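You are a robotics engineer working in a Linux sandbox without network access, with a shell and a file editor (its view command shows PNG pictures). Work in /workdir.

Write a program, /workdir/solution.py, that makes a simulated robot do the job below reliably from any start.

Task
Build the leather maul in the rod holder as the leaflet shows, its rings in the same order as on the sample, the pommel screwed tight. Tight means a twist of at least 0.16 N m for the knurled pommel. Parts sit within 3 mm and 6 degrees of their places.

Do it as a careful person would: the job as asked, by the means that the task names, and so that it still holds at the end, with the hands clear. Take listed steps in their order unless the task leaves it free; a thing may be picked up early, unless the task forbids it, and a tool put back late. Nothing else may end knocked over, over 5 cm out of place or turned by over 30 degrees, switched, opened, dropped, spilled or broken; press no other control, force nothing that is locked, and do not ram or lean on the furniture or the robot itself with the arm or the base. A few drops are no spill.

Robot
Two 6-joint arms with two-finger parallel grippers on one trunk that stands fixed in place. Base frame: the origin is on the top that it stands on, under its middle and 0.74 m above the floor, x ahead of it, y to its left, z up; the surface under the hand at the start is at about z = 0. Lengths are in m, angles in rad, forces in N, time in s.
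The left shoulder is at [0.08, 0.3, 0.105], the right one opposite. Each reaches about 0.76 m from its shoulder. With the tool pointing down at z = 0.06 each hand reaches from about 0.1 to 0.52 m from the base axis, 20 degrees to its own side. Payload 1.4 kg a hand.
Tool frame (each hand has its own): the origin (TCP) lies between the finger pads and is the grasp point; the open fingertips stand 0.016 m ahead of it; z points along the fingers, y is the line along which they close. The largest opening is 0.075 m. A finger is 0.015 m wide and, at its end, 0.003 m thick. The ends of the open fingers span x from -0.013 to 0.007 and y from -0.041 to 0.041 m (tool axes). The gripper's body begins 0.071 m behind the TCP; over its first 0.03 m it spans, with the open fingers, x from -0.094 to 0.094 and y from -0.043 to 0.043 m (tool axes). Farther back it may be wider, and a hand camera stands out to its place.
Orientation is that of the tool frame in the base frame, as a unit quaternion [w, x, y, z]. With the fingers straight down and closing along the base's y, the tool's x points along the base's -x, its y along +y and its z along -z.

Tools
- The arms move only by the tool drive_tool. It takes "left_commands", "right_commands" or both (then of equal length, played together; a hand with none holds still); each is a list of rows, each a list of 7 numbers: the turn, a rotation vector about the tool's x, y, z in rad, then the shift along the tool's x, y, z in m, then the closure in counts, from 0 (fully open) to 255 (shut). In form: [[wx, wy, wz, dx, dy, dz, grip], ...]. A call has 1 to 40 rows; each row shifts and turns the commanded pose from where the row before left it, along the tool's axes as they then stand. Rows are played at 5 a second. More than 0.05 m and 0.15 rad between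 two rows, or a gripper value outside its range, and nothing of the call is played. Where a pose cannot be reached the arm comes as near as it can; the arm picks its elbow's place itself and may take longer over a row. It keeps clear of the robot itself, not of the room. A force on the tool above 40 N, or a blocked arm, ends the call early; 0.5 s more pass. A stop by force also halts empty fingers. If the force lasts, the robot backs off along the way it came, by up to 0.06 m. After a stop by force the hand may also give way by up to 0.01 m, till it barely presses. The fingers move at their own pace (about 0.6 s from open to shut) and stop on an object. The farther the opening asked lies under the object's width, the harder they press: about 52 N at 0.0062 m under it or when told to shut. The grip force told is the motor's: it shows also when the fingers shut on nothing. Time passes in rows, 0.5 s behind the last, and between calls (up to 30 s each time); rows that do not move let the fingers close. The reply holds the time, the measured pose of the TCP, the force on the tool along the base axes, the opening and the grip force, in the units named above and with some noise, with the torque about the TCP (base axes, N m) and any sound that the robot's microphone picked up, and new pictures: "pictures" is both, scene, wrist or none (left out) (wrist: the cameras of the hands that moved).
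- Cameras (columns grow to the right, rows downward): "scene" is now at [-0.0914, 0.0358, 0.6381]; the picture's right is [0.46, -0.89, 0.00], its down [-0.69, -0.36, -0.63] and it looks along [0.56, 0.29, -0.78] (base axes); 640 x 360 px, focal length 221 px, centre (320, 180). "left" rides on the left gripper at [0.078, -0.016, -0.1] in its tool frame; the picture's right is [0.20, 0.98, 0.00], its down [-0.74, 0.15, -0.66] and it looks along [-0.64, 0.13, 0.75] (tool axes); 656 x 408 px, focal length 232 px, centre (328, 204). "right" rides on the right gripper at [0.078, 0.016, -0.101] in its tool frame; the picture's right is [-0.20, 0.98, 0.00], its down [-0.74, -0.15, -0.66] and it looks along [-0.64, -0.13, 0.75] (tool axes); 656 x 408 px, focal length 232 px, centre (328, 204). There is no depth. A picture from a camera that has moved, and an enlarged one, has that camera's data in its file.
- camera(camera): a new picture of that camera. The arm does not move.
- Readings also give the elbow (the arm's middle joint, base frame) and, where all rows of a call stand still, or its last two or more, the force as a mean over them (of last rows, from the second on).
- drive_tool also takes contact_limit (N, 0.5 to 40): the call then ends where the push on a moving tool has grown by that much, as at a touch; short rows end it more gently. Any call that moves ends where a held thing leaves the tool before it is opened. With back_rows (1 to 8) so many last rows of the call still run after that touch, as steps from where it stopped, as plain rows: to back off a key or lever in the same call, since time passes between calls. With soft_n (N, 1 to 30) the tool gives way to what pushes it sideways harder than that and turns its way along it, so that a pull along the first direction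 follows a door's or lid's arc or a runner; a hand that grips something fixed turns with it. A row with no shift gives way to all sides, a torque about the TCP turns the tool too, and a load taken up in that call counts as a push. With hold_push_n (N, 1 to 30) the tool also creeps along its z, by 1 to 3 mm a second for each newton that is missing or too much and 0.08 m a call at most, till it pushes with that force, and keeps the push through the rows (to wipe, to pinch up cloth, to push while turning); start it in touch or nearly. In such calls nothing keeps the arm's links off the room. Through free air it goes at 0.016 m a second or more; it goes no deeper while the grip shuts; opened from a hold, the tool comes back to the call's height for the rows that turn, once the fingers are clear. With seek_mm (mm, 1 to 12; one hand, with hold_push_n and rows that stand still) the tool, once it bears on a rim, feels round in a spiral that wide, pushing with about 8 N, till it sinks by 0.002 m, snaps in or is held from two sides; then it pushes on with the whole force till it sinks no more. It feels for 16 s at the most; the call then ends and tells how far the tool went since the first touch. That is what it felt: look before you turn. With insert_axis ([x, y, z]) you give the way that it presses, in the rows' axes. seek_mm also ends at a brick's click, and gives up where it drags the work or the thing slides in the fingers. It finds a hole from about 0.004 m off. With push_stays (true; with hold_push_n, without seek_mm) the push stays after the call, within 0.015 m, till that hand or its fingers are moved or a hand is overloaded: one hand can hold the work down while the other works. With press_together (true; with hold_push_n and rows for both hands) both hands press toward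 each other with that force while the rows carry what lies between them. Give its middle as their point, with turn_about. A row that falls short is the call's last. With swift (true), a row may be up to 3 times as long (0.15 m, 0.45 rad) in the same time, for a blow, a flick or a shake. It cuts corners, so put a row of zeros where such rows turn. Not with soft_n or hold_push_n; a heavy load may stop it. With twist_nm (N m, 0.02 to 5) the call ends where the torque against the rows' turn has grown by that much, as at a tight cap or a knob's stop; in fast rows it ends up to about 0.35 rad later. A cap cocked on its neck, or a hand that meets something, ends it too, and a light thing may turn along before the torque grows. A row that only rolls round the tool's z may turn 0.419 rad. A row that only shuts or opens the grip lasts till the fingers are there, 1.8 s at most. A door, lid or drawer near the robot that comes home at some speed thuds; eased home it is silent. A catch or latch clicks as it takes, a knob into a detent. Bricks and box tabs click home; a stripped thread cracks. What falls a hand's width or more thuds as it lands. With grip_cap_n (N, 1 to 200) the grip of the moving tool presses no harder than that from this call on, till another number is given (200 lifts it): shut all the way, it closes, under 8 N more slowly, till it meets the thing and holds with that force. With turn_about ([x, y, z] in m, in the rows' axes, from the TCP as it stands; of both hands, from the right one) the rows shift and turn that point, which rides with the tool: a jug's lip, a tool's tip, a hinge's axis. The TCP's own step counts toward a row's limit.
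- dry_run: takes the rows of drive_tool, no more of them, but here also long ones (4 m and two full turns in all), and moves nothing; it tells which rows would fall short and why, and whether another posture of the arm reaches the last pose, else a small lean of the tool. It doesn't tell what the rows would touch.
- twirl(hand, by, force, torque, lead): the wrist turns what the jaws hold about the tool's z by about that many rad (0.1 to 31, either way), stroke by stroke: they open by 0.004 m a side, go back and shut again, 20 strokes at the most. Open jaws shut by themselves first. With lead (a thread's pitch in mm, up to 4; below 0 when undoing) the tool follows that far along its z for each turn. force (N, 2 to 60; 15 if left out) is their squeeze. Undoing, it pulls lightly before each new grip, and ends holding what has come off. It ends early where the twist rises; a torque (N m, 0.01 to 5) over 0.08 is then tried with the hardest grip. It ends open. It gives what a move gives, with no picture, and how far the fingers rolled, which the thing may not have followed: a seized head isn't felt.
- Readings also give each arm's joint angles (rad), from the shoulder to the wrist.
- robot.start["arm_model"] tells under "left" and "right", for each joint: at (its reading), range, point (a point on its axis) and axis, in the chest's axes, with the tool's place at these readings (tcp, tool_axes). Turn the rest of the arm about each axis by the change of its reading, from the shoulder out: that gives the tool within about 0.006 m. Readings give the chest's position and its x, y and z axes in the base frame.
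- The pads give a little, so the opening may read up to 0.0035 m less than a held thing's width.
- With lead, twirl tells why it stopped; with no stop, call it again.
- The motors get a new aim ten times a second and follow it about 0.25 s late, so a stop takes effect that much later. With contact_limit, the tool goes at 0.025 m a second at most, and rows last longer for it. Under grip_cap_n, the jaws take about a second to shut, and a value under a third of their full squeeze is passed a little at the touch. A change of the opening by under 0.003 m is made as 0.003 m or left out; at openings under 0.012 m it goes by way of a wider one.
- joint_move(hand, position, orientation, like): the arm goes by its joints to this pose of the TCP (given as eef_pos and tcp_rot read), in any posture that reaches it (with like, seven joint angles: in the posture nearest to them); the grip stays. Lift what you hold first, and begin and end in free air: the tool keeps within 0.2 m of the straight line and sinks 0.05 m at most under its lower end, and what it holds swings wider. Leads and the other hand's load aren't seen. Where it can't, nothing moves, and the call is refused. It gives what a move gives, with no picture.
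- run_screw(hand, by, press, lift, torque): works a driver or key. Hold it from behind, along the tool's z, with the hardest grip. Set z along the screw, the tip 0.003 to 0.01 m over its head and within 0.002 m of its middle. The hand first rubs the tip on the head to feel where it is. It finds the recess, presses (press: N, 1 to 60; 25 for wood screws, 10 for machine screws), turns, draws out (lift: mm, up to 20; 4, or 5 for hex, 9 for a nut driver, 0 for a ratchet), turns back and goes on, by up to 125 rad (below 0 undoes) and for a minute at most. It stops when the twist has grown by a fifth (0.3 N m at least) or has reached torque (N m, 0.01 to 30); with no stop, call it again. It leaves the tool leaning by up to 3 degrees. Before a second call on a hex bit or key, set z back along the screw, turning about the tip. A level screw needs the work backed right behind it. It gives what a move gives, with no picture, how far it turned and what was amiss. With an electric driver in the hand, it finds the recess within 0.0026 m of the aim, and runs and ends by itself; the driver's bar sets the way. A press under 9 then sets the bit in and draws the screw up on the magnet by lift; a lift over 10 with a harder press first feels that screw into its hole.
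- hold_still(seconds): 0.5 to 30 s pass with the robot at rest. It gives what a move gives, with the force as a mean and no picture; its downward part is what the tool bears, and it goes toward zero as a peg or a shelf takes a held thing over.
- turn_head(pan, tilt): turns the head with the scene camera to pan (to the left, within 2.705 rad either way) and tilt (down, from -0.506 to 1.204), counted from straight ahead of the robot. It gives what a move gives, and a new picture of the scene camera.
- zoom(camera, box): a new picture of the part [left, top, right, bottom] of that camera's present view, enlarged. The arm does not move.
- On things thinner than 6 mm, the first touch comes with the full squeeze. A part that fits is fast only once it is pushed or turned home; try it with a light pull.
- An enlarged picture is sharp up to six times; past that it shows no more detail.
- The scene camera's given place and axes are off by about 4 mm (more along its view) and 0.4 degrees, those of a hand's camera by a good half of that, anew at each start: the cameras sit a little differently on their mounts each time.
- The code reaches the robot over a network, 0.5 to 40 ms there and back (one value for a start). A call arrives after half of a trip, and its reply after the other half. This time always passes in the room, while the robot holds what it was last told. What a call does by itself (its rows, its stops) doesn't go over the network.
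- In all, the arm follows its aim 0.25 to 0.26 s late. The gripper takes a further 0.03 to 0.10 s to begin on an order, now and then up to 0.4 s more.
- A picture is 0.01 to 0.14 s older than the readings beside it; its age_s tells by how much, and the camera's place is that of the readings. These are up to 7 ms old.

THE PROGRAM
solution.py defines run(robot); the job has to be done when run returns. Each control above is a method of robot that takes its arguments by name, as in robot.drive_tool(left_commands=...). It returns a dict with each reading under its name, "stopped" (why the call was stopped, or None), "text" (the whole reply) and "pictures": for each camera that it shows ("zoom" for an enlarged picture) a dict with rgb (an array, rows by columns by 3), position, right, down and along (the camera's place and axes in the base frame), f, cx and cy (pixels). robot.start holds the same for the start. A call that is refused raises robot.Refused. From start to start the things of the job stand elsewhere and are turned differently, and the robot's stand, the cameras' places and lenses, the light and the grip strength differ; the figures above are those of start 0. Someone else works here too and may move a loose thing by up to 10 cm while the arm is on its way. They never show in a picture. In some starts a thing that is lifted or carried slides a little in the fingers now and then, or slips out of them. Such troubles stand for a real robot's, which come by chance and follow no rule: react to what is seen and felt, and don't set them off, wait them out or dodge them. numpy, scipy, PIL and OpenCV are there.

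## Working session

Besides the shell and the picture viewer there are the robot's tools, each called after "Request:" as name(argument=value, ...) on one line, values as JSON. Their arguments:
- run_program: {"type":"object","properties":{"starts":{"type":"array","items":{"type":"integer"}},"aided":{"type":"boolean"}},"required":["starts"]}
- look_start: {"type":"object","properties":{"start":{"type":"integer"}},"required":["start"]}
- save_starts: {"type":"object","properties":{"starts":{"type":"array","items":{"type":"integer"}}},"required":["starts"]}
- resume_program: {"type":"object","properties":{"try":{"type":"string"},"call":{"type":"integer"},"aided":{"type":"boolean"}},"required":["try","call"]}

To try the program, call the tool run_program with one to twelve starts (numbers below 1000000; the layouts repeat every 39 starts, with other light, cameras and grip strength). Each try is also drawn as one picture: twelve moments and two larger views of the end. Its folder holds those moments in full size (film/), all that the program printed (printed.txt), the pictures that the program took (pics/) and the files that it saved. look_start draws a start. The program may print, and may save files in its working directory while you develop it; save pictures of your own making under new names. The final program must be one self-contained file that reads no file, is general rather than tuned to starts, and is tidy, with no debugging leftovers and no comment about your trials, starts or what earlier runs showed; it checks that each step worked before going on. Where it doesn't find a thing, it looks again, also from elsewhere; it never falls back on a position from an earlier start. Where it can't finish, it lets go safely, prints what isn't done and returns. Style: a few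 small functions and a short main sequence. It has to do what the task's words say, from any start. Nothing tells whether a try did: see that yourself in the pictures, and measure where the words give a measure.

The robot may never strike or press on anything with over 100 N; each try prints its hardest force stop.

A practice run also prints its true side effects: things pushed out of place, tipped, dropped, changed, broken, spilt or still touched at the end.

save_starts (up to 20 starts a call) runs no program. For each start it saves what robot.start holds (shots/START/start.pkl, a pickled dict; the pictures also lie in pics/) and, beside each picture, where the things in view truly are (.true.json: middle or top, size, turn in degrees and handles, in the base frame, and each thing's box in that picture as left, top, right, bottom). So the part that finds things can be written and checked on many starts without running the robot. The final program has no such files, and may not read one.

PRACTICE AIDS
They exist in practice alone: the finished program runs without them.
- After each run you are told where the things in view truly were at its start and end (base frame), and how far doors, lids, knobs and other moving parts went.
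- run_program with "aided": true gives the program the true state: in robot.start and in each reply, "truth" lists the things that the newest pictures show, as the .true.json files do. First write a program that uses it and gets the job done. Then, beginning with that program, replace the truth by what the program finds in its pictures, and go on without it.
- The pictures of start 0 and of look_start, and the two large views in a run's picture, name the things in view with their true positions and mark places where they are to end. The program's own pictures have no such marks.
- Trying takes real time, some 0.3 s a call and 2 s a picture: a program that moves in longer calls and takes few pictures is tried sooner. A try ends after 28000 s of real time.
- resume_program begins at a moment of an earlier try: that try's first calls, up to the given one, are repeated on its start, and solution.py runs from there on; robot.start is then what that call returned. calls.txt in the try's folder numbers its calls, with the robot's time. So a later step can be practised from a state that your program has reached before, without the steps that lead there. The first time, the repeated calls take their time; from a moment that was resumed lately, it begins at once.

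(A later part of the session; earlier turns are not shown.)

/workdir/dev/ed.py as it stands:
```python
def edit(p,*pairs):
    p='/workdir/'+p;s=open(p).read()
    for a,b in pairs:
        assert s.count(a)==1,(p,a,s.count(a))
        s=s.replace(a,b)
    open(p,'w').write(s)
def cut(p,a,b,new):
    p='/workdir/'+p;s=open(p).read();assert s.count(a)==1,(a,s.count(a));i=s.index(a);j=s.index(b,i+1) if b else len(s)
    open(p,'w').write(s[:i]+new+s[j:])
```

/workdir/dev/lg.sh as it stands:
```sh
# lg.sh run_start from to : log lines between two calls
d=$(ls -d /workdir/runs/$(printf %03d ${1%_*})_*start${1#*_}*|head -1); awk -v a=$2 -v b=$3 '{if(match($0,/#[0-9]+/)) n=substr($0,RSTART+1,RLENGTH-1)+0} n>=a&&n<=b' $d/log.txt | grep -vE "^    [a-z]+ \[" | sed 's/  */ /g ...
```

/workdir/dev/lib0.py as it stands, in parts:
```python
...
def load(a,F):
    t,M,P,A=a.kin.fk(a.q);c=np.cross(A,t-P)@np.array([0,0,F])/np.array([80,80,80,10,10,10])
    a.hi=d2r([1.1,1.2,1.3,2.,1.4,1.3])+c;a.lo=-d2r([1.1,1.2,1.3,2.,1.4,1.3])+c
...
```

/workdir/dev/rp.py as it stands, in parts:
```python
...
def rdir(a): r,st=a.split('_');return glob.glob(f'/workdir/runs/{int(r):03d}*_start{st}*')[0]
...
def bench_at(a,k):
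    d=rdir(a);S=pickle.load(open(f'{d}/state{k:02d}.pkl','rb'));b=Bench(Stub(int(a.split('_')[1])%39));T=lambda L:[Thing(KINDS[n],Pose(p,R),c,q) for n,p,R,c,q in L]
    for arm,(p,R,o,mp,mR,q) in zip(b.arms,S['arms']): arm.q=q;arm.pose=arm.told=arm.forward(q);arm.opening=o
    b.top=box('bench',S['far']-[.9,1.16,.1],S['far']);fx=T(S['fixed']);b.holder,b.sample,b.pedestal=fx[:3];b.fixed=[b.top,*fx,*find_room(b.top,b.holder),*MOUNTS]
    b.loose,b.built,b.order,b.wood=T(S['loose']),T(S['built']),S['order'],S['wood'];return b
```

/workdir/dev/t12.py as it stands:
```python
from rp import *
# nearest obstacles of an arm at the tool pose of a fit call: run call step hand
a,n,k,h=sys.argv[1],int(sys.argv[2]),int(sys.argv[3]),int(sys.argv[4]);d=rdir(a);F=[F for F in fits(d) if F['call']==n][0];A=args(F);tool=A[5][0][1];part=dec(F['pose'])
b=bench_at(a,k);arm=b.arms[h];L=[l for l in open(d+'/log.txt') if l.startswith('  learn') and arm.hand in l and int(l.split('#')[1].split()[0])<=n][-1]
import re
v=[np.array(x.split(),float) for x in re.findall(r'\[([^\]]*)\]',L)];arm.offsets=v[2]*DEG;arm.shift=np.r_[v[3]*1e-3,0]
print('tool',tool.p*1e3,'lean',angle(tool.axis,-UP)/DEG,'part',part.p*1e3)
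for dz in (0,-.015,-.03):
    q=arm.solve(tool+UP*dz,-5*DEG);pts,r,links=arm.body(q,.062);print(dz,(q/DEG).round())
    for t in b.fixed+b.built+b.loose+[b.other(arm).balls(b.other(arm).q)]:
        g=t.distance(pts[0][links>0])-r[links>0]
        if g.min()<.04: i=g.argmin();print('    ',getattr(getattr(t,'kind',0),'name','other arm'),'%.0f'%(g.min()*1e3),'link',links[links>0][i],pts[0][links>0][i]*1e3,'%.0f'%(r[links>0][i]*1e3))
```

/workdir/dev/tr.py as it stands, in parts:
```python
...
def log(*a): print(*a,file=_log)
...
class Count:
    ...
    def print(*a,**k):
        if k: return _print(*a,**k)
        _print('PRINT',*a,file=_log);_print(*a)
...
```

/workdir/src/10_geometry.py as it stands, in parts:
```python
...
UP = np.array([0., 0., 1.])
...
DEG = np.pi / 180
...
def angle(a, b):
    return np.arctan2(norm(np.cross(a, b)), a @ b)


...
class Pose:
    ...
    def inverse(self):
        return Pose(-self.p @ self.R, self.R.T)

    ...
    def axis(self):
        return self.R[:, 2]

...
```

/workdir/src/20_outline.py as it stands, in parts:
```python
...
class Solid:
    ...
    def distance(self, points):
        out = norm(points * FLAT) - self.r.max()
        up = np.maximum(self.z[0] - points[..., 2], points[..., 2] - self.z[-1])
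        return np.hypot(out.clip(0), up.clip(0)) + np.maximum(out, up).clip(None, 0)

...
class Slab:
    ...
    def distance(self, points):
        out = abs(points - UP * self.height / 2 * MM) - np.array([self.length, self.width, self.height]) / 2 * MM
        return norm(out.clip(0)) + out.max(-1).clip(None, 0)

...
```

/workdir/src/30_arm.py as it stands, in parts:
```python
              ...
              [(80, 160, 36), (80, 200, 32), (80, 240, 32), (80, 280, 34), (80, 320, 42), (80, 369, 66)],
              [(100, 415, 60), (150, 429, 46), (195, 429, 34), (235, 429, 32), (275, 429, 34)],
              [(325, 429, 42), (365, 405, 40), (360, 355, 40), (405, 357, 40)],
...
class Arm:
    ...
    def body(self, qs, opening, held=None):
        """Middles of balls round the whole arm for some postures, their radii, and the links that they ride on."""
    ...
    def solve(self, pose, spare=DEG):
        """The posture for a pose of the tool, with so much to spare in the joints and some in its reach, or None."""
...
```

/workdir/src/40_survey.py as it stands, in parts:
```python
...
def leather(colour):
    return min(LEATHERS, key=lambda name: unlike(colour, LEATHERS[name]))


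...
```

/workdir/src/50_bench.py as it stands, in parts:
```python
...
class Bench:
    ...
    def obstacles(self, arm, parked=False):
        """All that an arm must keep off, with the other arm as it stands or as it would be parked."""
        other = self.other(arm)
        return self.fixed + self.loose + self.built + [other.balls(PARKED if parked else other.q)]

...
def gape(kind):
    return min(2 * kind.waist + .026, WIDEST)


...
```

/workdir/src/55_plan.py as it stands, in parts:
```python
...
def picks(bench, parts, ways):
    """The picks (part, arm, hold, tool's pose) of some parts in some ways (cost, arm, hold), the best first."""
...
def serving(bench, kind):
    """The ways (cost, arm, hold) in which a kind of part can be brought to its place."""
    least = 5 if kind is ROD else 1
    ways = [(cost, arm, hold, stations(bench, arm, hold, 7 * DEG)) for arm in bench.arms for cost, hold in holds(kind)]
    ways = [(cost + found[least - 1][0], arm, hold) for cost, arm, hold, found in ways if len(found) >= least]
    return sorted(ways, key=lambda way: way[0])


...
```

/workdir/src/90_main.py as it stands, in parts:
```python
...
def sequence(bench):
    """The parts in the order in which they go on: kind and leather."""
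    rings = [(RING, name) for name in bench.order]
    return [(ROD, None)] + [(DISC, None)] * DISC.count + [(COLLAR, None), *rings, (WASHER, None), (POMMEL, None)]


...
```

```bash
cd /workdir; sh dev/lg.sh 47_269 155 275 170 | grep -v "fit #" | head -120
```

```text
 landed #155 True
STEP 3 rawhide disc None #155 sim 286 real 411
 PICK left [102.48 555.23 0.] lean 40 heading 90 [4.75 0. 18.82]
 travel #156 left [101.92 546.72 72.74] [0.58 0.05 -0.27]
 learn #157 left miss [1.17 -2.74 -4.77] 1.4 -> [0.46 -1.62 -3.65] [-0.3 -0.2 -0.2 -1.6 -1.2 0.5] [-11. -6.]
 glide #158 [-0.41 2.7 2.11] [0.0 1.1 0.6] [-0.07 0.0 -0.03]
 glide #160 [-0.58 1.08 1.11] [0.8 1.6 -0.1] [-0.05 0.01 0.01]
 nudge #160 [-0.6 1.07 -1.33]
 glide #161 [0.5 0.73 -1.73] [-0.3 0.6 3.5] [-0.1 -0.18 -0.11]
 jaws #162 0.0551
 glide #163 [-0.15 -0.03 0.27] [-0.5 -2.5 -1.7] [0.03 -0.01 0.03]
 NOTE #164 drive_tool ['heard: thud' 'stopped in row 7 (left hand): the held thing left the tool; the commanded pose is now the measured one']
TROUBLE #165 stopped in row 7 (left hand): the held thing left the tool; the commanded pose is now the measured one
 travel #166 left [306.78 201.7 306.02] [-2.28 2.31 -0.48]
TROUBLE #167 the rawhide disc is not in the fingers
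PRINT Setback: the rawhide disc is not in the fingers.
 jaws #168 0.0498
 travel #169 left [297.25 247.65 593.44] [2.72 1.04 0.35]
 travel #170 right [316.25 -259.59 575.14] [2.98 -0.58 0.1]
 landed #171 False
 survey #180 ['black' 'red' 'black' 'brown' 'tan' 'tan' 'brown' 'black' 'red' 'black'] 
STEP 3 rawhide disc None #180 sim 318 real 446
 NOTE #181 dry_run ['every row is in reach']
 PICK left [234.5 438.36 9.] lean 45 heading 75 [5. 0. 18.83]
 travel #182 left [231.21 429.67 77.96] [0.77 -0.76 2.89]
 learn #183 left miss [-0.25 -1.58 -0.77] 0.9 -> [-0.39 -1.4 -0.53] [-0.4 -0.2 -0.2 -1.7 -1.3 0.7] [-11. -6.]
 glide #184 [2.26 1.34 2.08] [-0.4 1.2 0.0] [-0.04 0.02 0.01]
 glide #186 [0.56 0.17 1.03] [3.5 -0.7 0.1] [-0.04 0.03 0.02]
 nudge #186 [0.52 0.16 -1.41]
 glide #187 [-0.96 0.09 -1.35] [-2.4 -0.5 1.0] [-0.03 0.03 -0.06]
 jaws #188 0.0515
 glide #189 [-0.31 0.12 -1.01] [0.6 0.2 -0.4] [0.04 -0.04 0.02]
 travel #190 left [304.04 203.6 303.54] [-0.85 0.76 1.46]
 travel #191 right [343.17 -109.72 315.02] [-0.99 -0.59 4.97]
 look #193 miss [1.14 -1.34 40.91] held [4.29 0.16 17.8]
 glide #194 [0.72 -0.14 -0.89] [-0.4 -0.4 1.4] [-0.01 0.06 -0.03]
 look #196 miss [-1.52 0.54 11.78] held [4.47 -0.05 17.74]
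 nudge #201 [-0.13 0.38 -0.24]
 look #203 miss [0.08 0.61 3.99] held [4.81 0.07 17.69]
 nudge #204 [-0.16 -0.69 -0.7]
 glide #205 [0.3 1.15 -2.79] [0.8 -0.6 1.4] [-0.05 0.03 -0.03]
 push #206 0.006331186118975006
 glide #207 [0.32 -0.81 -1.95] [0.2 -0.6 0.6] [0.07 0.03 0.09]
 NOTE #208 drive_tool ['heard: thud']
 jaws #208 0.075
 glide #209 [-0.28 1.04 1.64] [0.2 0.4 -1.8] [-0.03 -0.02 -0.03]
 landed #210 True
STEP 4 rawhide disc None #210 sim 363 real 494
 PICK left [215.39 535.29 9.] lean 45 heading 60 [5. 0. 18.83]
 travel #211 left [205.36 524.08 78.4] [5.16 2.73 2.45]
 learn #212 left miss [-2.15 -1.61 -0.88] 0.5 -> [-1.8 -1.3 -0.75] [-0.4 -0.3 -0.1 -1.7 -1.2 0.8] [-12. -6.]
 glide #213 [1.5 2.78 1.12] [-0.2 0.7 -0.5] [-0.03 0.1 -0.01]
 glide #215 [0.15 1.55 0.37] [0.0 0.7 -0.2] [-0.05 0.0 -0.05]
 nudge #216 [0.96 -0.25 0.51]
 glide #217 [0.87 -1.22 -1.86] [2.1 1.1 2.0] [0.0 0.06 0.03]
 jaws #218 0.0555
 glide #219 [1.02 0.61 -0.37] [0.0 -0.8 -2.2] [0.03 -0.02 0.02]
 travel #220 left [303.2 203.16 303.42] [-0.2 0.78 0.39]
 travel #221 right [281. -43.37 319.49] [2.47 -0.37 0.5]
 look #223 miss [1.35 -1.74 40.71] held [4.12 -0.19 18.58]
 glide #224 [1.09 1.19 -0.04] [-1.0 -0.9 0.4] [0.03 0.03 0.0]
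 look #226 miss [-1.69 -1.39 11.73] held [4.32 0.04 18.41]
 nudge #229 [-0.37 0.22 0.86]
 look #231 miss [0.61 0.62 1.95] held [4.45 -0.06 18.56]
 nudge #234 [-0.25 -0.04 0.95]
 look #236 miss [0.7 -0.23 2.17] held [4.19 -0.05 18.56]
 nudge #240 [-0.09 0.06 -0.29]
 look #242 miss [0.1 0.24 3.14] held [4.15 -0.07 18.52]
 nudge #243 [-0.19 0.27 -1.54]
 glide #244 [0.11 -0.25 -3.1] [-1.1 0.3 -1.3] [0.01 0.02 0.02]
 push #245 0.005778682374057598
 glide #246 [0.5 0.24 -3.2] [-1.2 1.3 -2.1] [0.01 0.03 -0.01]
 NOTE #247 drive_tool ['heard: thud']
 jaws #247 0.075
 glide #248 [-2.71 0.65 2.19] [0.0 0.1 -0.1] [0.02 -0.02 -0.02]
 landed #249 True
STEP 5 rawhide disc None #249 sim 402 real 548
 NOTE #250 dry_run ['every row is in reach']
 PICK left [245.31 350.36 9.] lean 45 heading 45 [5. 0. 18.83]
 travel #251 left [237.63 340.53 82.45] [0.77 2.9 -1.6]
 learn #252 left miss [-0.43 -0.6 1.82] 0.9 -> [-0.68 -0.4 1.4] [-0.4 -0.2 -0.1 -1.8 -1.1 1.1] [-12. -7.]
 glide #253 [2.08 0.54 0.56] [-0.7 -1.1 0.0] [0.03 0.06 0.09]
 glide #255 [1.44 0.16 0.79] [-2.3 -0.6 0.1] [-0.01 0.01 0.02]
 nudge #256 [0.27 0.98 0.64]
 glide #257 [-1.48 0.83 -2.46] [-0.5 0.7 0.4] [-0.02 0.07 -0.05]
 jaws #258 0.0547
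 NOTE #259 drive_tool ['stopped in row 6 (left hand): the held thing left the tool; the commanded pose is now the measured one']
TROUBLE #260 stopped in row 6 (left hand): the held thing left the tool; the commanded pose is now the measured one
PRINT Setback: stopped in row 6 (left hand): the held thing left the tool; the commanded pose is now the measured one.
TROUBLE #261 the rawhide disc is not in the fingers
 travel #262 left [201.21 622.72 70.8] [3.93 -1.21 1.05]
TROUBLE #263 the rawhide disc is not in the fingers
 glide #264 [-2.45 -0.79 -2.74] [0.2 -1.4 -1.0] [-0.03 -0.03 0.05]
 nudge #265 [-0.89 0.05 -0.13]
 press #267 [207.14 625.32 18.61]
 jaws #268 0.0749
 glide #269 [-0.26 0.82 2.62] [0.6 -0.9 -1.7] [0.04 -0.01 0.09]
 travel #270 left [293.08 246.22 597.66] [5.96 2.22 -3.28]
 travel #271 right [313.79 -261.13 577.15] [5.45 0.96 -1.9]
 landed #272 False
```

```bash
cd /workdir/dev; python t12.py 47_265 662 16 0; grep -n "leant" ../runs/04[0-7]*/log.txt | cut -c1-160; sed -n 660,668p ../runs/047_start265/calls.txt; ls ../runs/047_start265/film
```

```text
tool [430.63 164.5   35.28] lean 39.520297454646496 part [439.91 167.46  -3.01]
0 [ 31.  14. 113.  29. 124.  50.]
     bench 17 link 5 [450.76 138.19  21.81] 5
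     rod holder 31 link 5 [406.13 193.11  42.71] 9
     mat 28 link 5 [319.85  82.6   67.48] 30
     rod 21 link 2 [311.26 162.36 290.63] 38
     rawhide disc 34 link 5 [385.94 189.3   77.31] 18
     rawhide disc 29 link 5 [385.94 189.3   77.31] 18
     rawhide disc 28 link 5 [385.94 189.3   77.31] 18
     rawhide disc 25 link 5 [378.03 162.63 104.64] 25
     rawhide disc 25 link 5 [378.03 162.63 104.64] 25
     brass collar 33 link 5 [378.03 162.63 104.64] 25
     leather ring 40 link 5 [378.03 162.63 104.64] 25
     leather ring 39 link 5 [372.34 129.77 186.73] 43
     leather ring 38 link 4 [368.82 127.87 191.43] 43
     leather ring 36 link 3 [345.41 141.88 260.2 ] 48
     leather ring 29 link 3 [345.41 141.88 260.2 ] 48
     leather ring 22 link 3 [345.41 141.88 260.2 ] 48
     leather ring 12 link 5 [450.76 138.19  21.81] 5
-0.015 [ 31.  15. 115.  26. 124.  50.]
     bench 2 link 5 [450.76 138.19   6.81] 5
     rod holder 21 link 5 [396.4  191.99  44.95] 14
     mat 13 link 5 [319.85  82.6   52.48] 30
     rod 13 link 2 [312.84 161.42 277.91] 38
     rawhide disc 29 link 5 [385.94 189.3   62.31] 18
     rawhide disc 28 link 5 [385.94 189.3   62.31] 18
     rawhide disc 25 link 5 [378.03 162.63  89.64] 25
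     rawhide disc 25 link 5 [378.03 162.63  89.64] 25
     rawhide disc 26 link 5 [378.03 162.63  89.64] 25
     brass collar 38 link 5 [378.03 162.63  89.64] 25
     leather ring 40 link 5 [372.34 129.77 171.73] 43
     leather ring 38 link 4 [368.82 127.87 176.43] 43
     leather ring 38 link 4 [368.82 127.87 176.43] 43
     leather ring 33 link 3 [345.41 141.88 245.2 ] 48
     leather ring 26 link 3 [345.41 141.88 245.2 ] 48
     leather ring 19 link 3 [345.41 141.88 245.2 ] 48
     leather ring 14 link 3 [345.41 141.88 245.2 ] 48
     leather ring 8 link 5 [454.78 140.44  10.61] 5
-0.03 [ 31.  17. 116.  22. 124.  50.]
     bench -13 link 5 [450.76 138.19  -8.19] 5
     rod holder 11 link 5 [396.4  191.99  29.95] 14
     mat -2 link 5 [319.85  82.6   37.48] 30
     rod 8 link 2 [314.52 160.4  265.08] 38
     rawhide disc 28 link 5 [385.94 189.3   47.31] 18
     rawhide disc 26 link 5 [378.03 162.63  74.64] 25
     rawhide disc 25 link 5 [378.03 162.63  74.64] 25
     rawhide disc 26 link 5 [378.03 162.63  74.64] 25
     rawhide disc 31 link 5 [378.03 162.63  74.64] 25
     brass collar 40 link 5 [372.34 129.77 156.73] 43
     leather ring 39 link 5 [372.34 129.77 156.73] 43
     leather ring 38 link 4 [368.82 127.87 161.43] 43
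     leather ring 37 link 3 [345.41 141.88 230.2 ] 48
     leather ring 30 link 3 [345.41 141.88 230.2 ] 48
     leather ring 23 link 3 [345.41 141.88 230.2 ] 48
     leather ring 17 link 3 [345.41 141.88 230.2 ] 48
     leather ring 13 link 3 [345.41 141.88 230.2 ] 48
     leather ring 10 link 3 [345.41 141.88 230.2 ] 48
     leather ring 8 link 5 [453.65 138.54   5.68] 6
../runs/041_start217/log.txt:664:  NOTE #505 drive_tool ['the right forearm leant on something, up to 9 N', 'stopped in row 12 (right hand): the force on the to
../runs/041_start217/log.txt:666:  NOTE #507 drive_tool ['the right forearm leant on something, up to 12 N', 'stopped in row 4 (right hand): the arm was blocked
../runs/041_start217/log.txt:667:  NOTE #508 joint_move ['the right forearm leant on something, up to 5 N']
../runs/041_start217/log.txt:695:  NOTE #539 drive_tool ['the right forearm leant on something, up to 23 N', 'stopped in row 10 (right hand): the arm was blocke
../runs/046_start227/log.txt:1060:  NOTE #835 drive_tool ['the left forearm leant on something, up to 4 N']
../runs/047_start265/log.txt:869:  NOTE #665 drive_tool ['the left forearm leant on something, up to 6 N']
660 828.4 s zoom
661 830.0 s drive_tool
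662 830.1 s zoom
663 831.7 s drive_tool
664 832.7 s drive_tool
665 834.0 s drive_tool
666 836.7 s drive_tool
667 838.5 s drive_tool
668 841.5 s drive_tool
00_0s.png
01_52s.png
02_105s.png
03_156s.png
04_215s.png
05_299s.png
06_464s.png
07_642s.png
08_833s.png
09_974s.png
10_1142s.png
11_1323s.png
```

View /workdir/runs/047_start265/film/08_833s.png

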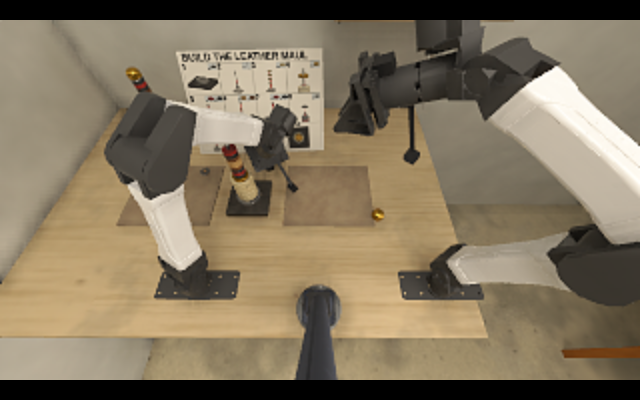

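```bash
cd /workdir/dev; cat rp.py; cat f1.py; cat all.sh
```

```text
from u2 import *
def dec(o):
    if isinstance(o,list): return [dec(x) for x in o]
    if isinstance(o,dict):
        c=globals()[o['@']];return c(**{k:(v if k=='profile' else dec(v)) for k,v in o.items() if k!='@'})
    return o
def rdir(a): r,st=a.split('_');return glob.glob(f'/workdir/runs/{int(r):03d}*_start{st}*')[0]
def fits(d):
    f=open(d+'/fits.pkl','rb');o=[]
    while 1:
        try: o.append(pickle.load(f))
        except Exception: return o
def picmap(d,_c={}):
    if d not in _c:
        zs=[int(l.split()[0]) for l in open(d+'/calls.txt') if l.split()[-1]=='zoom'];fs=sorted(glob.glob(d+'/pics/*zoom.png'),key=lambda f:int(os.path.basename(f).split('_')[0]))
        _c[d]=dict(zip(zs[::-1],fs[::-1]))
    return _c[d]
def pic_of(d,call,_c={}):
    p=loadpic(picmap(d)[call])
    if d not in _c: _c[d]={F['call']:F['cam'] for F in fits(d)}
    c=_c[d].get(call,p.pose.p);p.pose=Pose(*c) if isinstance(c,tuple) else Pose(c,p.pose.R);return p
def args(F):
    a=dec(F['args']);a[3]=tuple(a[3]) if isinstance(a[3],list) else a[3];return a
def bench_at(a,k):
    d=rdir(a);S=pickle.load(open(f'{d}/state{k:02d}.pkl','rb'));b=Bench(Stub(int(a.split('_')[1])%39));T=lambda L:[Thing(KINDS[n],Pose(p,R),c,q) for n,p,R,c,q in L]
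    for arm,(p,R,o,mp,mR,q) in zip(b.arms,S['arms']): arm.q=q;arm.pose=arm.told=arm.forward(q);arm.opening=o
    b.top=box('bench',S['far']-[.9,1.16,.1],S['far']);fx=T(S['fixed']);b.holder,b.sample,b.pedestal=fx[:3];b.fixed=[b.top,*fx,*find_room(b.top,b.holder),*MOUNTS]
    b.loose,b.built,b.order,b.wood=T(S['loose']),T(S['built']),S['order'],S['wood'];return b
from u2 import *
import time
for n in map(int,sys.argv[1:]):
    t0=time.time();b=bench_of(n);o=[];W=set();NW=[]
    for kind in PARTS:
        ways=serving(b,kind);s=kind.name[-3:]+':'
        NW.append("%d/%d"%tuple(sum(w[1] is a for w in ways) for a in b.arms))
        if not ways: o.append(s+'NOSERVE');continue
        L=[p for p in b.loose if p.kind is kind]
        while L:
            O=next(allowed_picks(b,L if kind is not RING else L[:1],ways),None)
            if O:
                part,a,h,_=O;s+=a.hand[0]
                if kind is not ROD and (len(L)==1 or a.hand[0] not in s[4:-1]):
                    a.pose=min(stations(b,a,h,3*DEG),key=lambda t:t[0]+confusion(b,(t[1]@a.mount).p))[1]+UP*.04;a.q=a.solve(a.pose);w=b.other(a);q=watch_posture(b,w)
                    if q is None: s+='!'
                    else: e=(w.forward(q)@w.mount).p;d=tip_of(b).p-e;W.add('%s%d/%d'%(w.hand[0],round(angle(d*FLAT,a.pose.axis*FLAT)/DEG,-1),round(norm(d)*100/5)*5))
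                    a.q=PARKED.copy()
            else:
                part=L[0];P=list(picks(b,[part],[(c,a,h) for a in b.arms for c,h in holds(kind)]))
                ok=any(set_down(b,part,a,h,ways) for c,a,h,p in P[:12])
                s+=P[0][1].hand[0].upper() if ok else '(%s %s %d)'%('noplace' if P else 'nopick',part.pose.p,angle(part.pose.axis,UP)/DEG)
            b.loose.remove(part);L.remove(part)
            if kind is not POMMEL: b.built.append(Thing(kind,next_seat(b)))
        if not b.built: b.built.append(Thing(ROD,next_seat(b)))
        if any(c in s[4:] for c in 'LR(!'): o.append(s)
    b.built=b.built[:1]
    for k in[DISC]*5+[COLLAR]+[RING]*10+[WASHER,POMMEL]: b.add(k)
    a,h,P=longest_stroke(b);o.append('T%s %d@%d'%(a.hand[0],angle(P[0].axis*FLAT,P[2].axis*FLAT)/DEG+.5,angle(P[0].axis,-UP)/DEG+.5))
    print(n,*o,"h%d,%d"%tuple((b.holder.pose.p[:2]*100).round()),*NW,'%.0fs'%(time.time()-t0),flush=True)
export OMP_NUM_THREADS=1; (python $1 $(seq 0 19) > /tmp/a.txt 2>&1 &  python $1 $(seq 20 38) > /tmp/b.txt 2>&1; wait); cat /tmp/a.txt /tmp/b.txt | tr -s ' ' | tr -d ',' | sed 's/\b0\././g'
```

```bash
cd /workdir/dev; cat > t14.py <<'E'
from rp import *
import re
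a,k=sys.argv[1],int(sys.argv[2]);d=rdir(a);b=bench_at(a,k)
call=pickle.load(open(f'{d}/state{k:02d}.pkl','rb'))['call']
for arm in b.arms:
    L=[l for l in open(d+'/log.txt') if l.startswith('  learn') and arm.hand in l and int(l.split('#')[1].split()[0])<=call][-1]
    v=[np.array(x.split(),float) for x in re.findall(r'\[([^\]]*)\]',L)];arm.offsets=v[2]*DEG;arm.shift=np.r_[v[3]*1e-3,0]
kind,name=sequence(b)[k];parts=[p for p in b.loose if p.kind is kind and (name is None or leather(p.colour)==name)]
ways=serving(b,kind);print([(round(c,1),a.hand[0],round(angle(h.pose.inverse.axis,-UP)/DEG)) for c,a,h in ways])
P=picks(b,parts,ways);print(len(P))
for part,arm,h,pose in P[:25]:
    q=arm.solve(pose+UP*.004);pts,r,links=arm.body(q,gape(kind))
    things=[t for t in b.obstacles(arm,True) if t is not part]
    G=np.array([t.distance(pts[0])-r for t in things])
    print(arm.hand,part.pose.p*1e3,'lean %.0f head %.0f'%(angle(pose.axis,-UP)/DEG,np.arctan2(pose.axis[1],pose.axis[0])/DEG),'link gap %.0f'%(G[:,(links>0)&(links<5)].min()*1e3),'hand gap %.0f'%(G[1:,links==5].min()*1e3))
E
python t14.py 47_265 16
```

```text
Traceback (most recent call last):
  File "/workdir/dev/t14.py", line 8, in <module>
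    kind,name=sequence(b)[k];parts=[p for p in b.loose if p.kind is kind and (name is None or leather(p.colour)==name)]
              ^^^^^^^^
NameError: name 'sequence' is not defined
```

```bash
cd /workdir/dev; head -20 u2.py | cut -c1-250; sed -i 's/^kind,name=sequence(b)\[k\]/kind,name=([(ROD,None)]+[(DISC,None)]*5+[(COLLAR,None)]+[(RING,n) for n in b.order]+[(WASHER,None),(POMMEL,None)])[k]/' t14.py; python t14.py 47_265 16
```

```text
import sys,json,glob,pickle,os
sys.path.insert(0,'/workdir/dev')
for f in sorted(glob.glob('/workdir/src/[0-8]*.py')): exec(compile(open(f).read(),f,'exec'))
np.set_printoptions(precision=2,suppress=True,linewidth=170)
def loadpic(f):
    p=json.load(open(f[:-4]+'.json'));p['rgb']=cv2.imread(f)[:,:,::-1].copy();o=Picture(p);o.file=f;return o
def onplane(pic,uv,z):
    d=pic.ray(np.array(uv,float));return pic.pose.p+d*(z-pic.pose.p[2])/d[2]
def canvas(pic,g=1.3): return np.clip(pic.rgb[:,:,::-1]*g,0,255).astype('u1').copy()
def draw(im,pic,shape,pose,covers=()):
    P,t=outline(pic,shape,pose,covers)
    if len(P)==0: return im
    at=pic.project(pose@P);off,cl=nearest_edges(cv2.GaussianBlur(pic.lab,(0,0),1),at,t,2)
    for u,o,c in zip(at,off,cl): cv2.circle(im,tuple(int(v) for v in u),1,(0,255,0) if c>.3 and abs(o)<1.2 else (0,0,255),-1)
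    return im
def grid(ims,cols,scale=1,out='/tmp/m.png'):
    h=max(i.shape[0] for i in ims);w=max(i.shape[1] for i in ims)
    M=np.zeros((h*((len(ims)+cols-1)//cols),w*cols,3),'u1')
    for k,i in enumerate(ims): M[k//cols*h:k//cols*h+i.shape[0],k%cols*w:k%cols*w+i.shape[1]]=i
    cv2.imwrite(out,cv2.resize(M,None,fx=scale,fy=scale,interpolation=cv2.INTER_AREA if scale<1 else cv2.INTER_CUBIC))
[(np.float64(1.0), 'l', 40), (np.float64(1.1), 'l', 45), (np.float64(2.0), 'l', 40), (np.float64(2.2), 'l', 45)]
23
left [440.73 166.43  -0.  ] lean 40 head 30 link gap 14 hand gap 11
left [440.73 166.43  -0.  ] lean 40 head -75 link gap 27 hand gap 12
left [440.73 166.43  -0.  ] lean 40 head 45 link gap 37 hand gap 11
left [440.73 166.43  -0.  ] lean 40 head -90 link gap 42 hand gap 11
left [440.73 166.43  -0.  ] lean 40 head 60 link gap 50 hand gap 11
left [440.73 166.43  -0.  ] lean 40 head 30 link gap 15 hand gap 14
left [440.73 166.43  -0.  ] lean 40 head -75 link gap 28 hand gap 15
left [440.73 166.43  -0.  ] lean 40 head -105 link gap 14 hand gap 15
left [440.73 166.43  -0.  ] lean 40 head 45 link gap 38 hand gap 14
left [440.73 166.43  -0.  ] lean 40 head -90 link gap 43 hand gap 14
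left [440.73 166.43  -0.  ] lean 40 head -60 link gap 1 hand gap 6
left [440.73 166.43  -0.  ] lean 40 head 60 link gap 51 hand gap 14
left [440.73 166.43  -0.  ] lean 40 head 75 link gap 36 hand gap 11
left [440.73 166.43  -0.  ] lean 40 head -105 link gap 16 hand gap 18
left [440.73 166.43  -0.  ] lean 40 head -60 link gap 3 hand gap 9
left [440.73 166.43  -0.  ] lean 45 head -105 link gap 5 hand gap 4
left [440.73 166.43  -0.  ] lean 40 head 75 link gap 37 hand gap 14
left [440.73 166.43  -0.  ] lean 45 head 30 link gap 14 hand gap 1
left [440.73 166.43  -0.  ] lean 45 head -75 link gap 31 hand gap 2
left [440.73 166.43  -0.  ] lean 45 head 45 link gap 41 hand gap 1
left [440.73 166.43  -0.  ] lean 45 head -90 link gap 38 hand gap 1
left [440.73 166.43  -0.  ] lean 45 head -105 link gap 6 hand gap 7
left [440.73 166.43  -0.  ] lean 45 head 60 link gap 54 hand gap 1
```

```bash
cd /workdir/dev; cp ../solution.py /workdir/dev/sol_047_debug.py; cp -r ../src /workdir/dev/src_047; sh all.sh f1.py > /tmp/f1_before.txt; python - <<'E'
from ed import *
edit('src/30_arm.py',("(150, 429, 46), (195, 429, 34), (235, 429, 32), (275, 429, 34)]","(150, 429, 48), (195, 429, 42), (235, 429, 42), (275, 429, 44)]"))
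E
python t14.py 47_265 16 | head -6; sh all.sh f1.py > /tmp/f1_after.txt; diff <(sed 's/ [0-9]*s$//' /tmp/f1_before.txt) <(sed 's/ [0-9]*s$//' /tmp/f1_after.txt); echo; cat /tmp/f1_after.txt
```

```text
[(np.float64(1.0), 'l', 40), (np.float64(1.1), 'l', 45), (np.float64(2.0), 'l', 40), (np.float64(2.2), 'l', 45)]
22
left [440.73 166.43  -0.  ] lean 40 head -75 link gap 17 hand gap 12
left [440.73 166.43  -0.  ] lean 40 head 45 link gap 27 hand gap 11
left [440.73 166.43  -0.  ] lean 40 head -90 link gap 37 hand gap 11
left [440.73 166.43  -0.  ] lean 40 head 60 link gap 42 hand gap 11
29c29
< 28 isc:lrllL ing:lRrlllllll mel:R Tr 100@60 h316 6/6 4/1 4/2 4/1 4/2 4/0
---
> 28 isc:lrllL ing:lRrlllrlll mel:R Tr 100@60 h316 6/6 4/1 4/2 4/1 4/2 4/0

0 rod:L mel:R Tl 55@50 h2622 0/5 2/0 2/0 2/0 2/0 2/0 3s
1 isc:rrrrL lar:L ing:rrrrrrLrrr Tr 75@50 h31-14 5/6 0/4 0/4 0/4 0/4 0/4 4s
2 ing:lllllllRll mel:R Tl 75@50 h3115 6/6 4/0 4/0 4/0 4/0 4/0 4s
3 rod:L ing:lllRllllll mel:R Tl 95@60 h3111 6/6 4/0 4/0 4/0 4/0 4/0 5s
4 ing:llRlllllll Tl 75@50 h3216 6/6 4/0 4/0 4/0 4/0 4/0 3s
5 rod:L Tl 55@50 h2621 0/6 2/0 2/0 2/0 2/0 2/0 2s
6 Tl 75@50 h3115 5/6 4/0 4/0 4/0 4/0 4/0 3s
7 rod:L ing:llllRllRll Tl 85@50 h3110 6/6 4/0 4/0 4/0 4/0 4/0 6s
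8 Tr 100@60 h316 6/6 4/1 4/2 4/2 4/2 4/1 3s
9 ing:lllllRllll Tl 80@50 h3116 5/6 4/0 4/0 4/0 4/0 4/0 3s
10 rod:L ing:lllRllllll mel:R Tl 75@50 h3116 5/6 4/0 4/0 4/0 4/0 4/0 6s
11 ing:lllllllRRl Tl 80@50 h3111 6/6 4/0 4/0 4/0 4/0 4/0 4s
12 isc:llllL ing:lllllllRll mel:R Tl 75@50 h3116 5/6 4/0 4/0 4/0 4/0 4/0 4s
13 mel:R Tl 80@50 h3115 6/6 4/0 4/0 4/0 4/0 4/0 3s
14 ing:rlrlrrlrrR Tl 110@70 h31-4 6/6 2/4 2/4 2/4 2/4 2/4 4s
15 Tl 75@50 h3117 4/6 4/0 4/0 4/0 4/0 4/0 3s
16 rod:L Tl 55@50 h2621 0/6 2/0 2/0 2/0 2/0 2/0 2s
17 ing:llllRlllll Tl 75@50 h3116 6/6 4/0 4/0 4/0 4/0 4/0 3s
18 rod:L ing:lRllllllll Tl 80@50 h3215 6/6 4/0 4/0 4/0 4/0 4/0 6s
19 ing:llRllRRlRl Tl 95@60 h3111 6/6 4/0 4/0 4/0 4/0 4/0 5s
20 rod:L Tr 75@70 h2621 0/6 2/0 2/0 2/0 2/0 2/0 3s
21 isc:llllL ing:llllRlllll mel:R Tl 90@60 h3116 4/6 4/0 4/0 4/0 4/0 4/0 4s
22 Tl 110@70 h31-4 6/6 2/4 2/4 2/4 2/4 2/4 3s
23 ing:llllllRlll Tl 70@50 h3121 3/4 4/0 4/0 4/0 4/0 3/0 3s
24 ing:llRlllllll mel:R Tl 90@60 h3116 6/6 4/0 4/0 4/0 4/0 4/0 4s
25 Tr 110@70 h316 6/6 4/1 4/2 4/2 4/2 4/1 3s
26 rod:L mel:R Tl 70@50 h3016 3/5 4/0 4/0 4/0 4/0 4/0 7s
27 isc:llllL ing:lRllllllll mel:R Tl 70@50 h3016 3/5 4/0 4/0 4/0 4/0 4/0 4s
28 isc:lrllL ing:lRrlllrlll mel:R Tr 100@60 h316 6/6 4/1 4/2 4/1 4/2 4/0 5s
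29 isc:rrrrL mel:R Tr 75@50 h31-14 5/6 0/4 0/4 0/4 0/4 0/4 4s
30 Tr 80@50 h32-14 6/6 0/4 0/4 0/4 0/4 0/4 3s
31 Tl 70@50 h3121 3/6 4/0 4/0 4/0 4/0 3/0 3s
32 mel:R Tl 70@50 h3221 4/5 4/0 4/0 4/0 4/0 4/0 3s
33 ing:llllllRlll mel:R Tl 85@60 h3016 3/5 4/0 4/0 4/0 4/0 4/0 4s
34 Tl 70@50 h3121 3/6 4/0 4/0 4/0 4/0 3/0 3s
35 rod:L ing:llllllRlll Tl 70@50 h3121 3/6 4/0 4/0 4/0 4/0 3/0 6s
36 rod:L Tr 80@70 h2620 0/6 2/0 2/0 2/0 2/0 2/0 3s
37 ing:lRllllllll mel:R Tl 75@50 h3116 6/6 4/0 4/0 4/0 4/0 4/0 4s
38 ing:llRllRRlll mel:L Tl 80@50 h3011 6/6 4/0 4/0 4/0 4/0 4/0 5s
```

```bash
cd /workdir; cat src/20_outline.py
```

```text
# ---------------------------------------------------------------- shapes and their outlines in a picture

@dataclass
class Solid:
    """A convex body round the z axis: (radius, height) pairs in mm, from the bottom up."""
    profile: list
    sides: int = 0
    bore: float = 0.

    def __post_init__(self):
        self.r, self.z = np.array(self.profile, float).T * MM

    def hides(self, points, eye):
        """Which points lie behind it, all in its own frame."""
        ray = eye - points
        behind = np.zeros(len(points), bool)
        inner = np.cos(np.pi / self.sides) if self.sides else 1
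        for r, low, high in zip((self.r[1:] + self.r[:-1]) / 2 * inner, self.z, self.z[1:]):
            enter, leave = np.clip(np.sort([(z - points[:, 2]) / ray[:, 2] for z in (low, high)], 0), 1e-3, 1)
            nearest = np.clip(-(points * ray * FLAT).sum(1) / norm(ray * FLAT) ** 2, enter, leave)
            behind |= (enter < leave) & (norm((points + nearest[:, None] * ray) * FLAT) < r - .1 * MM)
        return behind

    def distance(self, points):
        out = norm(points * FLAT) - self.r.max()
        up = np.maximum(self.z[0] - points[..., 2], points[..., 2] - self.z[-1])
        return np.hypot(out.clip(0), up.clip(0)) + np.maximum(out, up).clip(None, 0)

    def corners(self):
        return (self.r[:, None, None] * self.rim(24)[0] + self.z[:, None, None] * UP).reshape(-1, 3)

    def rim(self, count):
        """Points round a rim of radius one, and the outward directions there."""
        out = circle((np.arange(count) + .5) * 2 * np.pi / count)
        if not self.sides:
            return out, out
        face = circle((np.arange(count) * self.sides // count + .5) * 2 * np.pi / self.sides)
        return out * np.cos(np.pi / self.sides) / (out * face).sum(1)[:, None], face

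    def edges(self, eye):
        """Points on the edges that can be seen from the eye, and the edges' directions."""
        count = 6 * round(65 * self.r.max() ** .5)
        normals = np.vstack([[0, -1], unit(np.c_[np.diff(self.z), -np.diff(self.r)]), [0, 1]])
        rim, out = self.rim(count)
        along, found = np.cross(UP, out), []
        for k, (r, z) in enumerate(zip(self.r, self.z)):
            points = r * rim + z * UP
            below, above = (((eye - points) * (n[0] * out + n[1] * UP)).sum(1) > 0 for n in normals[k:k + 2])
            seen = below | above if normals[k] @ normals[k + 1] < .91 else below ^ above
            found.append((points[seen], along[seen]))
        for z, facing in ((self.z[0], eye[2] < self.z[0]), (self.z[-1], eye[2] > self.z[-1])):
            if self.bore and facing:
                found.append(((self.bore * MM * rim + z * UP)[::2], along[::2]))
        for k, n in enumerate(normals[1:-1]):
            for side in self.flanks(eye, k, n):
                ends = self.r[k:k + 2, None] * side + self.z[k:k + 2, None] * UP
                number = min(int(norm(ends[1] - ends[0]) / self.r.max() * count / 8), count)
                points = np.linspace(*ends, number + 2)[1:-1]
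                found.append((points, np.tile(unit(ends[1] - ends[0]), (number, 1))))
        return [np.vstack(column) for column in zip(*found)]

    def flanks(self, eye, k, normal):
        """Directions from the axis to the upright edges of the k-th band."""
        if self.sides:
            corners = np.arange(self.sides) * 2 * np.pi / self.sides
            front = circle(corners + np.pi / self.sides) @ eye > self.r[k] * np.cos(np.pi / self.sides)
            return circle(corners[front | np.roll(front, 1)])
        cosine = (self.r[k] - normal[1] * (eye[2] - self.z[k]) / normal[0]) / norm(eye * FLAT)
        return circle(np.arctan2(eye[1], eye[0]) + np.arccos(cosine) * np.array([-1, 1])) if abs(cosine) < 1 else []


@dataclass
class Slab:
    """A box, in mm, known by the outline of its top."""
    length: float
    width: float
    height: float

    def hides(self, points, eye):
        top = UP * self.height * MM
        crossing = points + (eye - points) * (top - points)[:, 2:] / (eye - points)[:, 2:]
        return (points[:, 2] < top[2] - MM) & (self.distance(crossing) < 1e-6)

    def distance(self, points):
        out = abs(points - UP * self.height / 2 * MM) - np.array([self.length, self.width, self.height]) / 2 * MM
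        return norm(out.clip(0)) + out.max(-1).clip(None, 0)

    def corners(self):
        half = np.array([self.length, self.width, self.height]) / 2 * MM
        top = np.array([[1, 1, 2], [-1, 1, 2], [-1, -1, 2], [1, -1, 2]]) * half
        return np.vstack([top, top * FLAT])

    def edges(self, eye, count=30):
        starts = self.corners()[:4]
        ends = np.roll(starts, 1, 0)
        return np.linspace(starts, ends, count + 2)[1:-1].reshape(-1, 3), np.tile(unit(ends - starts), (count, 1))


@dataclass
class Placed:
    """A solid at some pose, as a piece of a larger shape."""
    solid: Solid
    pose: Pose

    def hides(self, points, eye):
        return self.solid.hides(self.pose.inverse @ points, self.pose.inverse @ eye)

    def edges(self, eye):
        points, along = self.solid.edges(self.pose.inverse @ eye)
        return self.pose @ points, along @ self.pose.R.T


def annulus(radius, height, bore):
    return [Solid([(radius - 1, 0), (radius, 1), (radius, height - 1), (radius - 1, height)], bore=bore)]


class Picture:
    def __init__(self, data):
        self.rgb, self.f, self.centre = data["rgb"], data["f"], np.array([data["cx"], data["cy"]])
        self.pose = Pose(np.array(data["position"]), np.array([data["right"], data["down"], data["along"]]).T)
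        self.size, self.grains = np.array(self.rgb.shape[1::-1]), {}

    @cached_property
    def lab(self):
        white = np.clip(np.percentile(self.rgb[::4, ::4].max(2), 98) * 1.35, 170, 255)
        return cv2.cvtColor((self.rgb / white).clip(0, 1).astype("f4"), cv2.COLOR_RGB2Lab)

    @cached_property
    def smooth(self):
        return cv2.GaussianBlur(self.lab, (0, 0), 1)

    def grain(self, blur):
        """The doubled direction of the edge through each pixel, as a complex number that shrinks for faint edges."""
        if blur not in self.grains:
            image = cv2.GaussianBlur(self.lab, (0, 0), blur)
            right, down = (cv2.Sobel(image, -1, k, 1 - k, scale=blur / 8) for k in (1, 0))
            self.grains[blur] = ((down - 1j * right) ** 2).sum(2) / ((right ** 2 + down ** 2).sum(2) + 1.5)
        return self.grains[blur]

    def project(self, points):
        local = self.pose.inverse @ points
        return self.centre + self.f * local[..., :2] / np.maximum(local[..., 2:], MM)

    def ray(self, pixel):
        return unit(self.pose.R @ np.r_[pixel - self.centre, self.f])

    def spot(self, pixel, height):
        ray = self.ray(pixel)
        return self.pose.p + ray * (height - self.pose.p[2]) / ray[2]

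    def shows(self, pixels, border=3):
        return ((pixels > border) & (pixels < self.size - border)).all(-1)


def sample(image, pixels):
    flat = (pixels.reshape(-1, 2) - .5).astype("f4")
    rows = np.vstack([flat, np.zeros((-len(flat) % 512, 2), "f4")]).reshape(-1, 512, 2)
    values = cv2.remap(image, rows, None, cv2.INTER_LINEAR, borderMode=cv2.BORDER_REPLICATE)
    return values.reshape(rows.size // 2, -1)[:len(flat)].reshape(pixels.shape[:-1] + image.shape[2:])


def hidden(points, eye, shape, pose):
    behind = [solid.hides(pose.inverse @ points, pose.inverse @ eye) for solid in shape]
    return np.any([np.zeros(len(points)), *behind], 0)


def outline(picture, shape, pose, covers, border=3):
    """A shape's visible edge points in its own frame, and the edges' directions in the picture."""
    eye, found = pose.inverse @ picture.pose.p, []
    for solid in shape:
        points, along = solid.edges(eye)
        free = ~np.any([other.hides(points, eye) & (other is not solid) for other in shape], 0)
        found.append((points[free], along[free]))
    points, along = (np.vstack(column) for column in zip(*found))
    pixels = picture.project(pose @ points)
    keep = picture.shows(pixels, border)
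    for cover in covers:
        keep &= ~hidden(pose @ points, picture.pose.p, *cover)
    return points[keep], unit(picture.project(pose @ (points + .1 * MM * along)) - pixels)[keep]


def nearest_edges(image, pixels, along, reach):
    """How far across each outline point the nearest clear edge lies, and how clear it is."""
    steps = np.arange(-reach - 1.5, reach + 1.6, .5)
    lines = pixels[:, None] + steps[:, None] * (along[:, ::-1] * [1, -1])[:, None]
    values = sum(sample(image, lines + k * along[:, None]) for k in (-2, 0, 2)) / 3
    slope = norm(values[:, 4:] - values[:, :-4])
    left, middle, right = slope[:, :-2], slope[:, 1:-1], slope[:, 2:]
    peaks = middle * ((middle >= left) & (middle > right))
    best = np.arange(len(pixels)), (peaks * np.exp(-.5 * (steps[3:-3] / reach) ** 2)).argmax(1)
    shift = .25 * (left - right)[best] / np.minimum((left + right - 2 * middle)[best], -1e-6)
    return steps[3:-3][best[1]] + np.clip(shift, -.5, .5), peaks[best] ** 2 / (peaks[best] ** 2 + 9)


class Match:
    """A shape's outline in a picture, at poses that are given as steps of a spread from a guess."""

    def __init__(self, picture, shape, guess, spread, covers):
        self.picture, self.shape, self.guess, self.spread, self.covers = picture, shape, guess, spread, covers

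    def pose(self, x):
        return Pose(self.guess.p + (x @ self.spread)[:3], turn((x @ self.spread)[3:]) @ turn(turn_vector(self.guess.R)))

    def outline(self, x):
        return outline(self.picture, self.shape, self.pose(x), self.covers)

    def pixels(self, points, xs):
        moves = xs @ self.spread
        return self.picture.project(self.guess.p + moves[:, None, :3] + points @ self.guess.R.T @ turn(-moves[:, 3:]))

    def slopes(self, points, along, x):
        """How far each step of the spread moves the outline across itself."""
        at = self.pixels(points, np.vstack([x, x + np.eye(len(x)) * 1e-3]))
        return ((at[1:] - at[0]) * along[:, ::-1] * [1, -1]).sum(2) / 1e-3

    def search(self):
        """A few rough matches: many guesses are improved side by side, on an ever sharper picture."""
        random, count = np.random.default_rng(0), len(self.spread)
        xs, best = 1.3 * random.normal(size=(1500, count)), np.zeros(count)
        for share in (1, 1, .7, .5, .35, .25, .15, .1):
            points, along = self.outline(best)
            if len(points) < 12:
                return []
            blur = np.clip(round(share * np.median(norm(self.slopes(points, along, best).T)) / 8), 1, 4)
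            at = self.pixels(points, xs)
            grain = sample(self.picture.grain(blur)[..., None].view("f4"), at)
            agreement = grain * ((along @ [[1], [1j]]) ** 2).view(float)
            scores = (agreement.sum(2) * self.picture.shows(at)).mean(1) - .006 * (xs ** 2).sum(1)
            kept = np.argsort(-scores)[:24] if len(xs) > 1000 else scores.reshape(-1, 24).argmax(0) * 24 + np.arange(24)
            kept = xs[kept[np.argsort(-scores[kept])]]
            pulls = kept[random.integers(12, size=(2, 15, 24))]
            moves = pulls[0] - pulls[1] + share * .3 * random.normal(size=(15, 24, count))
            moves *= random.random((15, 24, 1))
            xs, best = np.vstack([kept, *(kept + moves)]), kept[0]
        at = self.pixels(points, kept)
        return [x for k, x in enumerate(kept) if all(norm(at[k] - other).max() > 6 for other in at[:k])][:3]

    def refine(self, x):
        """The match that a rough one leads to, and the share of the outline that meets edges there."""
        for reach in (6, 4, 3, 2, 2):
            points, along = self.outline(x)
            if len(points) < 12:
                return x, 0.
            offset, clear = nearest_edges(self.picture.smooth, self.pixels(points, x[None])[0], along, reach)
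            jacobian, step = self.slopes(points, along, x), np.zeros_like(x)
            for _ in range(6):
                miss = offset - step @ jacobian
                weighted = jacobian * clear / (1 + (3 * miss / reach) ** 2)
                step = np.linalg.solve(weighted @ jacobian.T + np.eye(len(x)), weighted @ offset - x)
            x = x + step
        return x, float((clear / (1 + (miss / 1.2) ** 4)).mean())


def fit(picture, shape, guess, shift, tilt=0., spin=0., covers=()):
    """The pose near the guess at which the shape's outline meets the picture's edges, and the share that does."""
    spread = block_diag(shift * np.eye(3) if np.ndim(shift) < 2 else shift, guess.R * [*np.broadcast_to(tilt, 2), spin])
    match = Match(picture, shape, guess, spread[:, spread.any(0)].T, covers)
    found = [match.refine(x) for x in match.search()] or [(np.zeros(len(match.spread)), 0.)]
    x, quality = max(found, key=lambda pair: pair[1] - .005 * pair[0] @ pair[0])
    return match.pose(x), quality


def best_match(matches):
    return max(matches, key=lambda match: match[1])


def certain(found, name, least=.35):
    """The pose of a match, if it is good enough."""
    pose, quality = found
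    if quality < least:
        raise Trouble(f"the {name} cannot be made out")
    return pose
```

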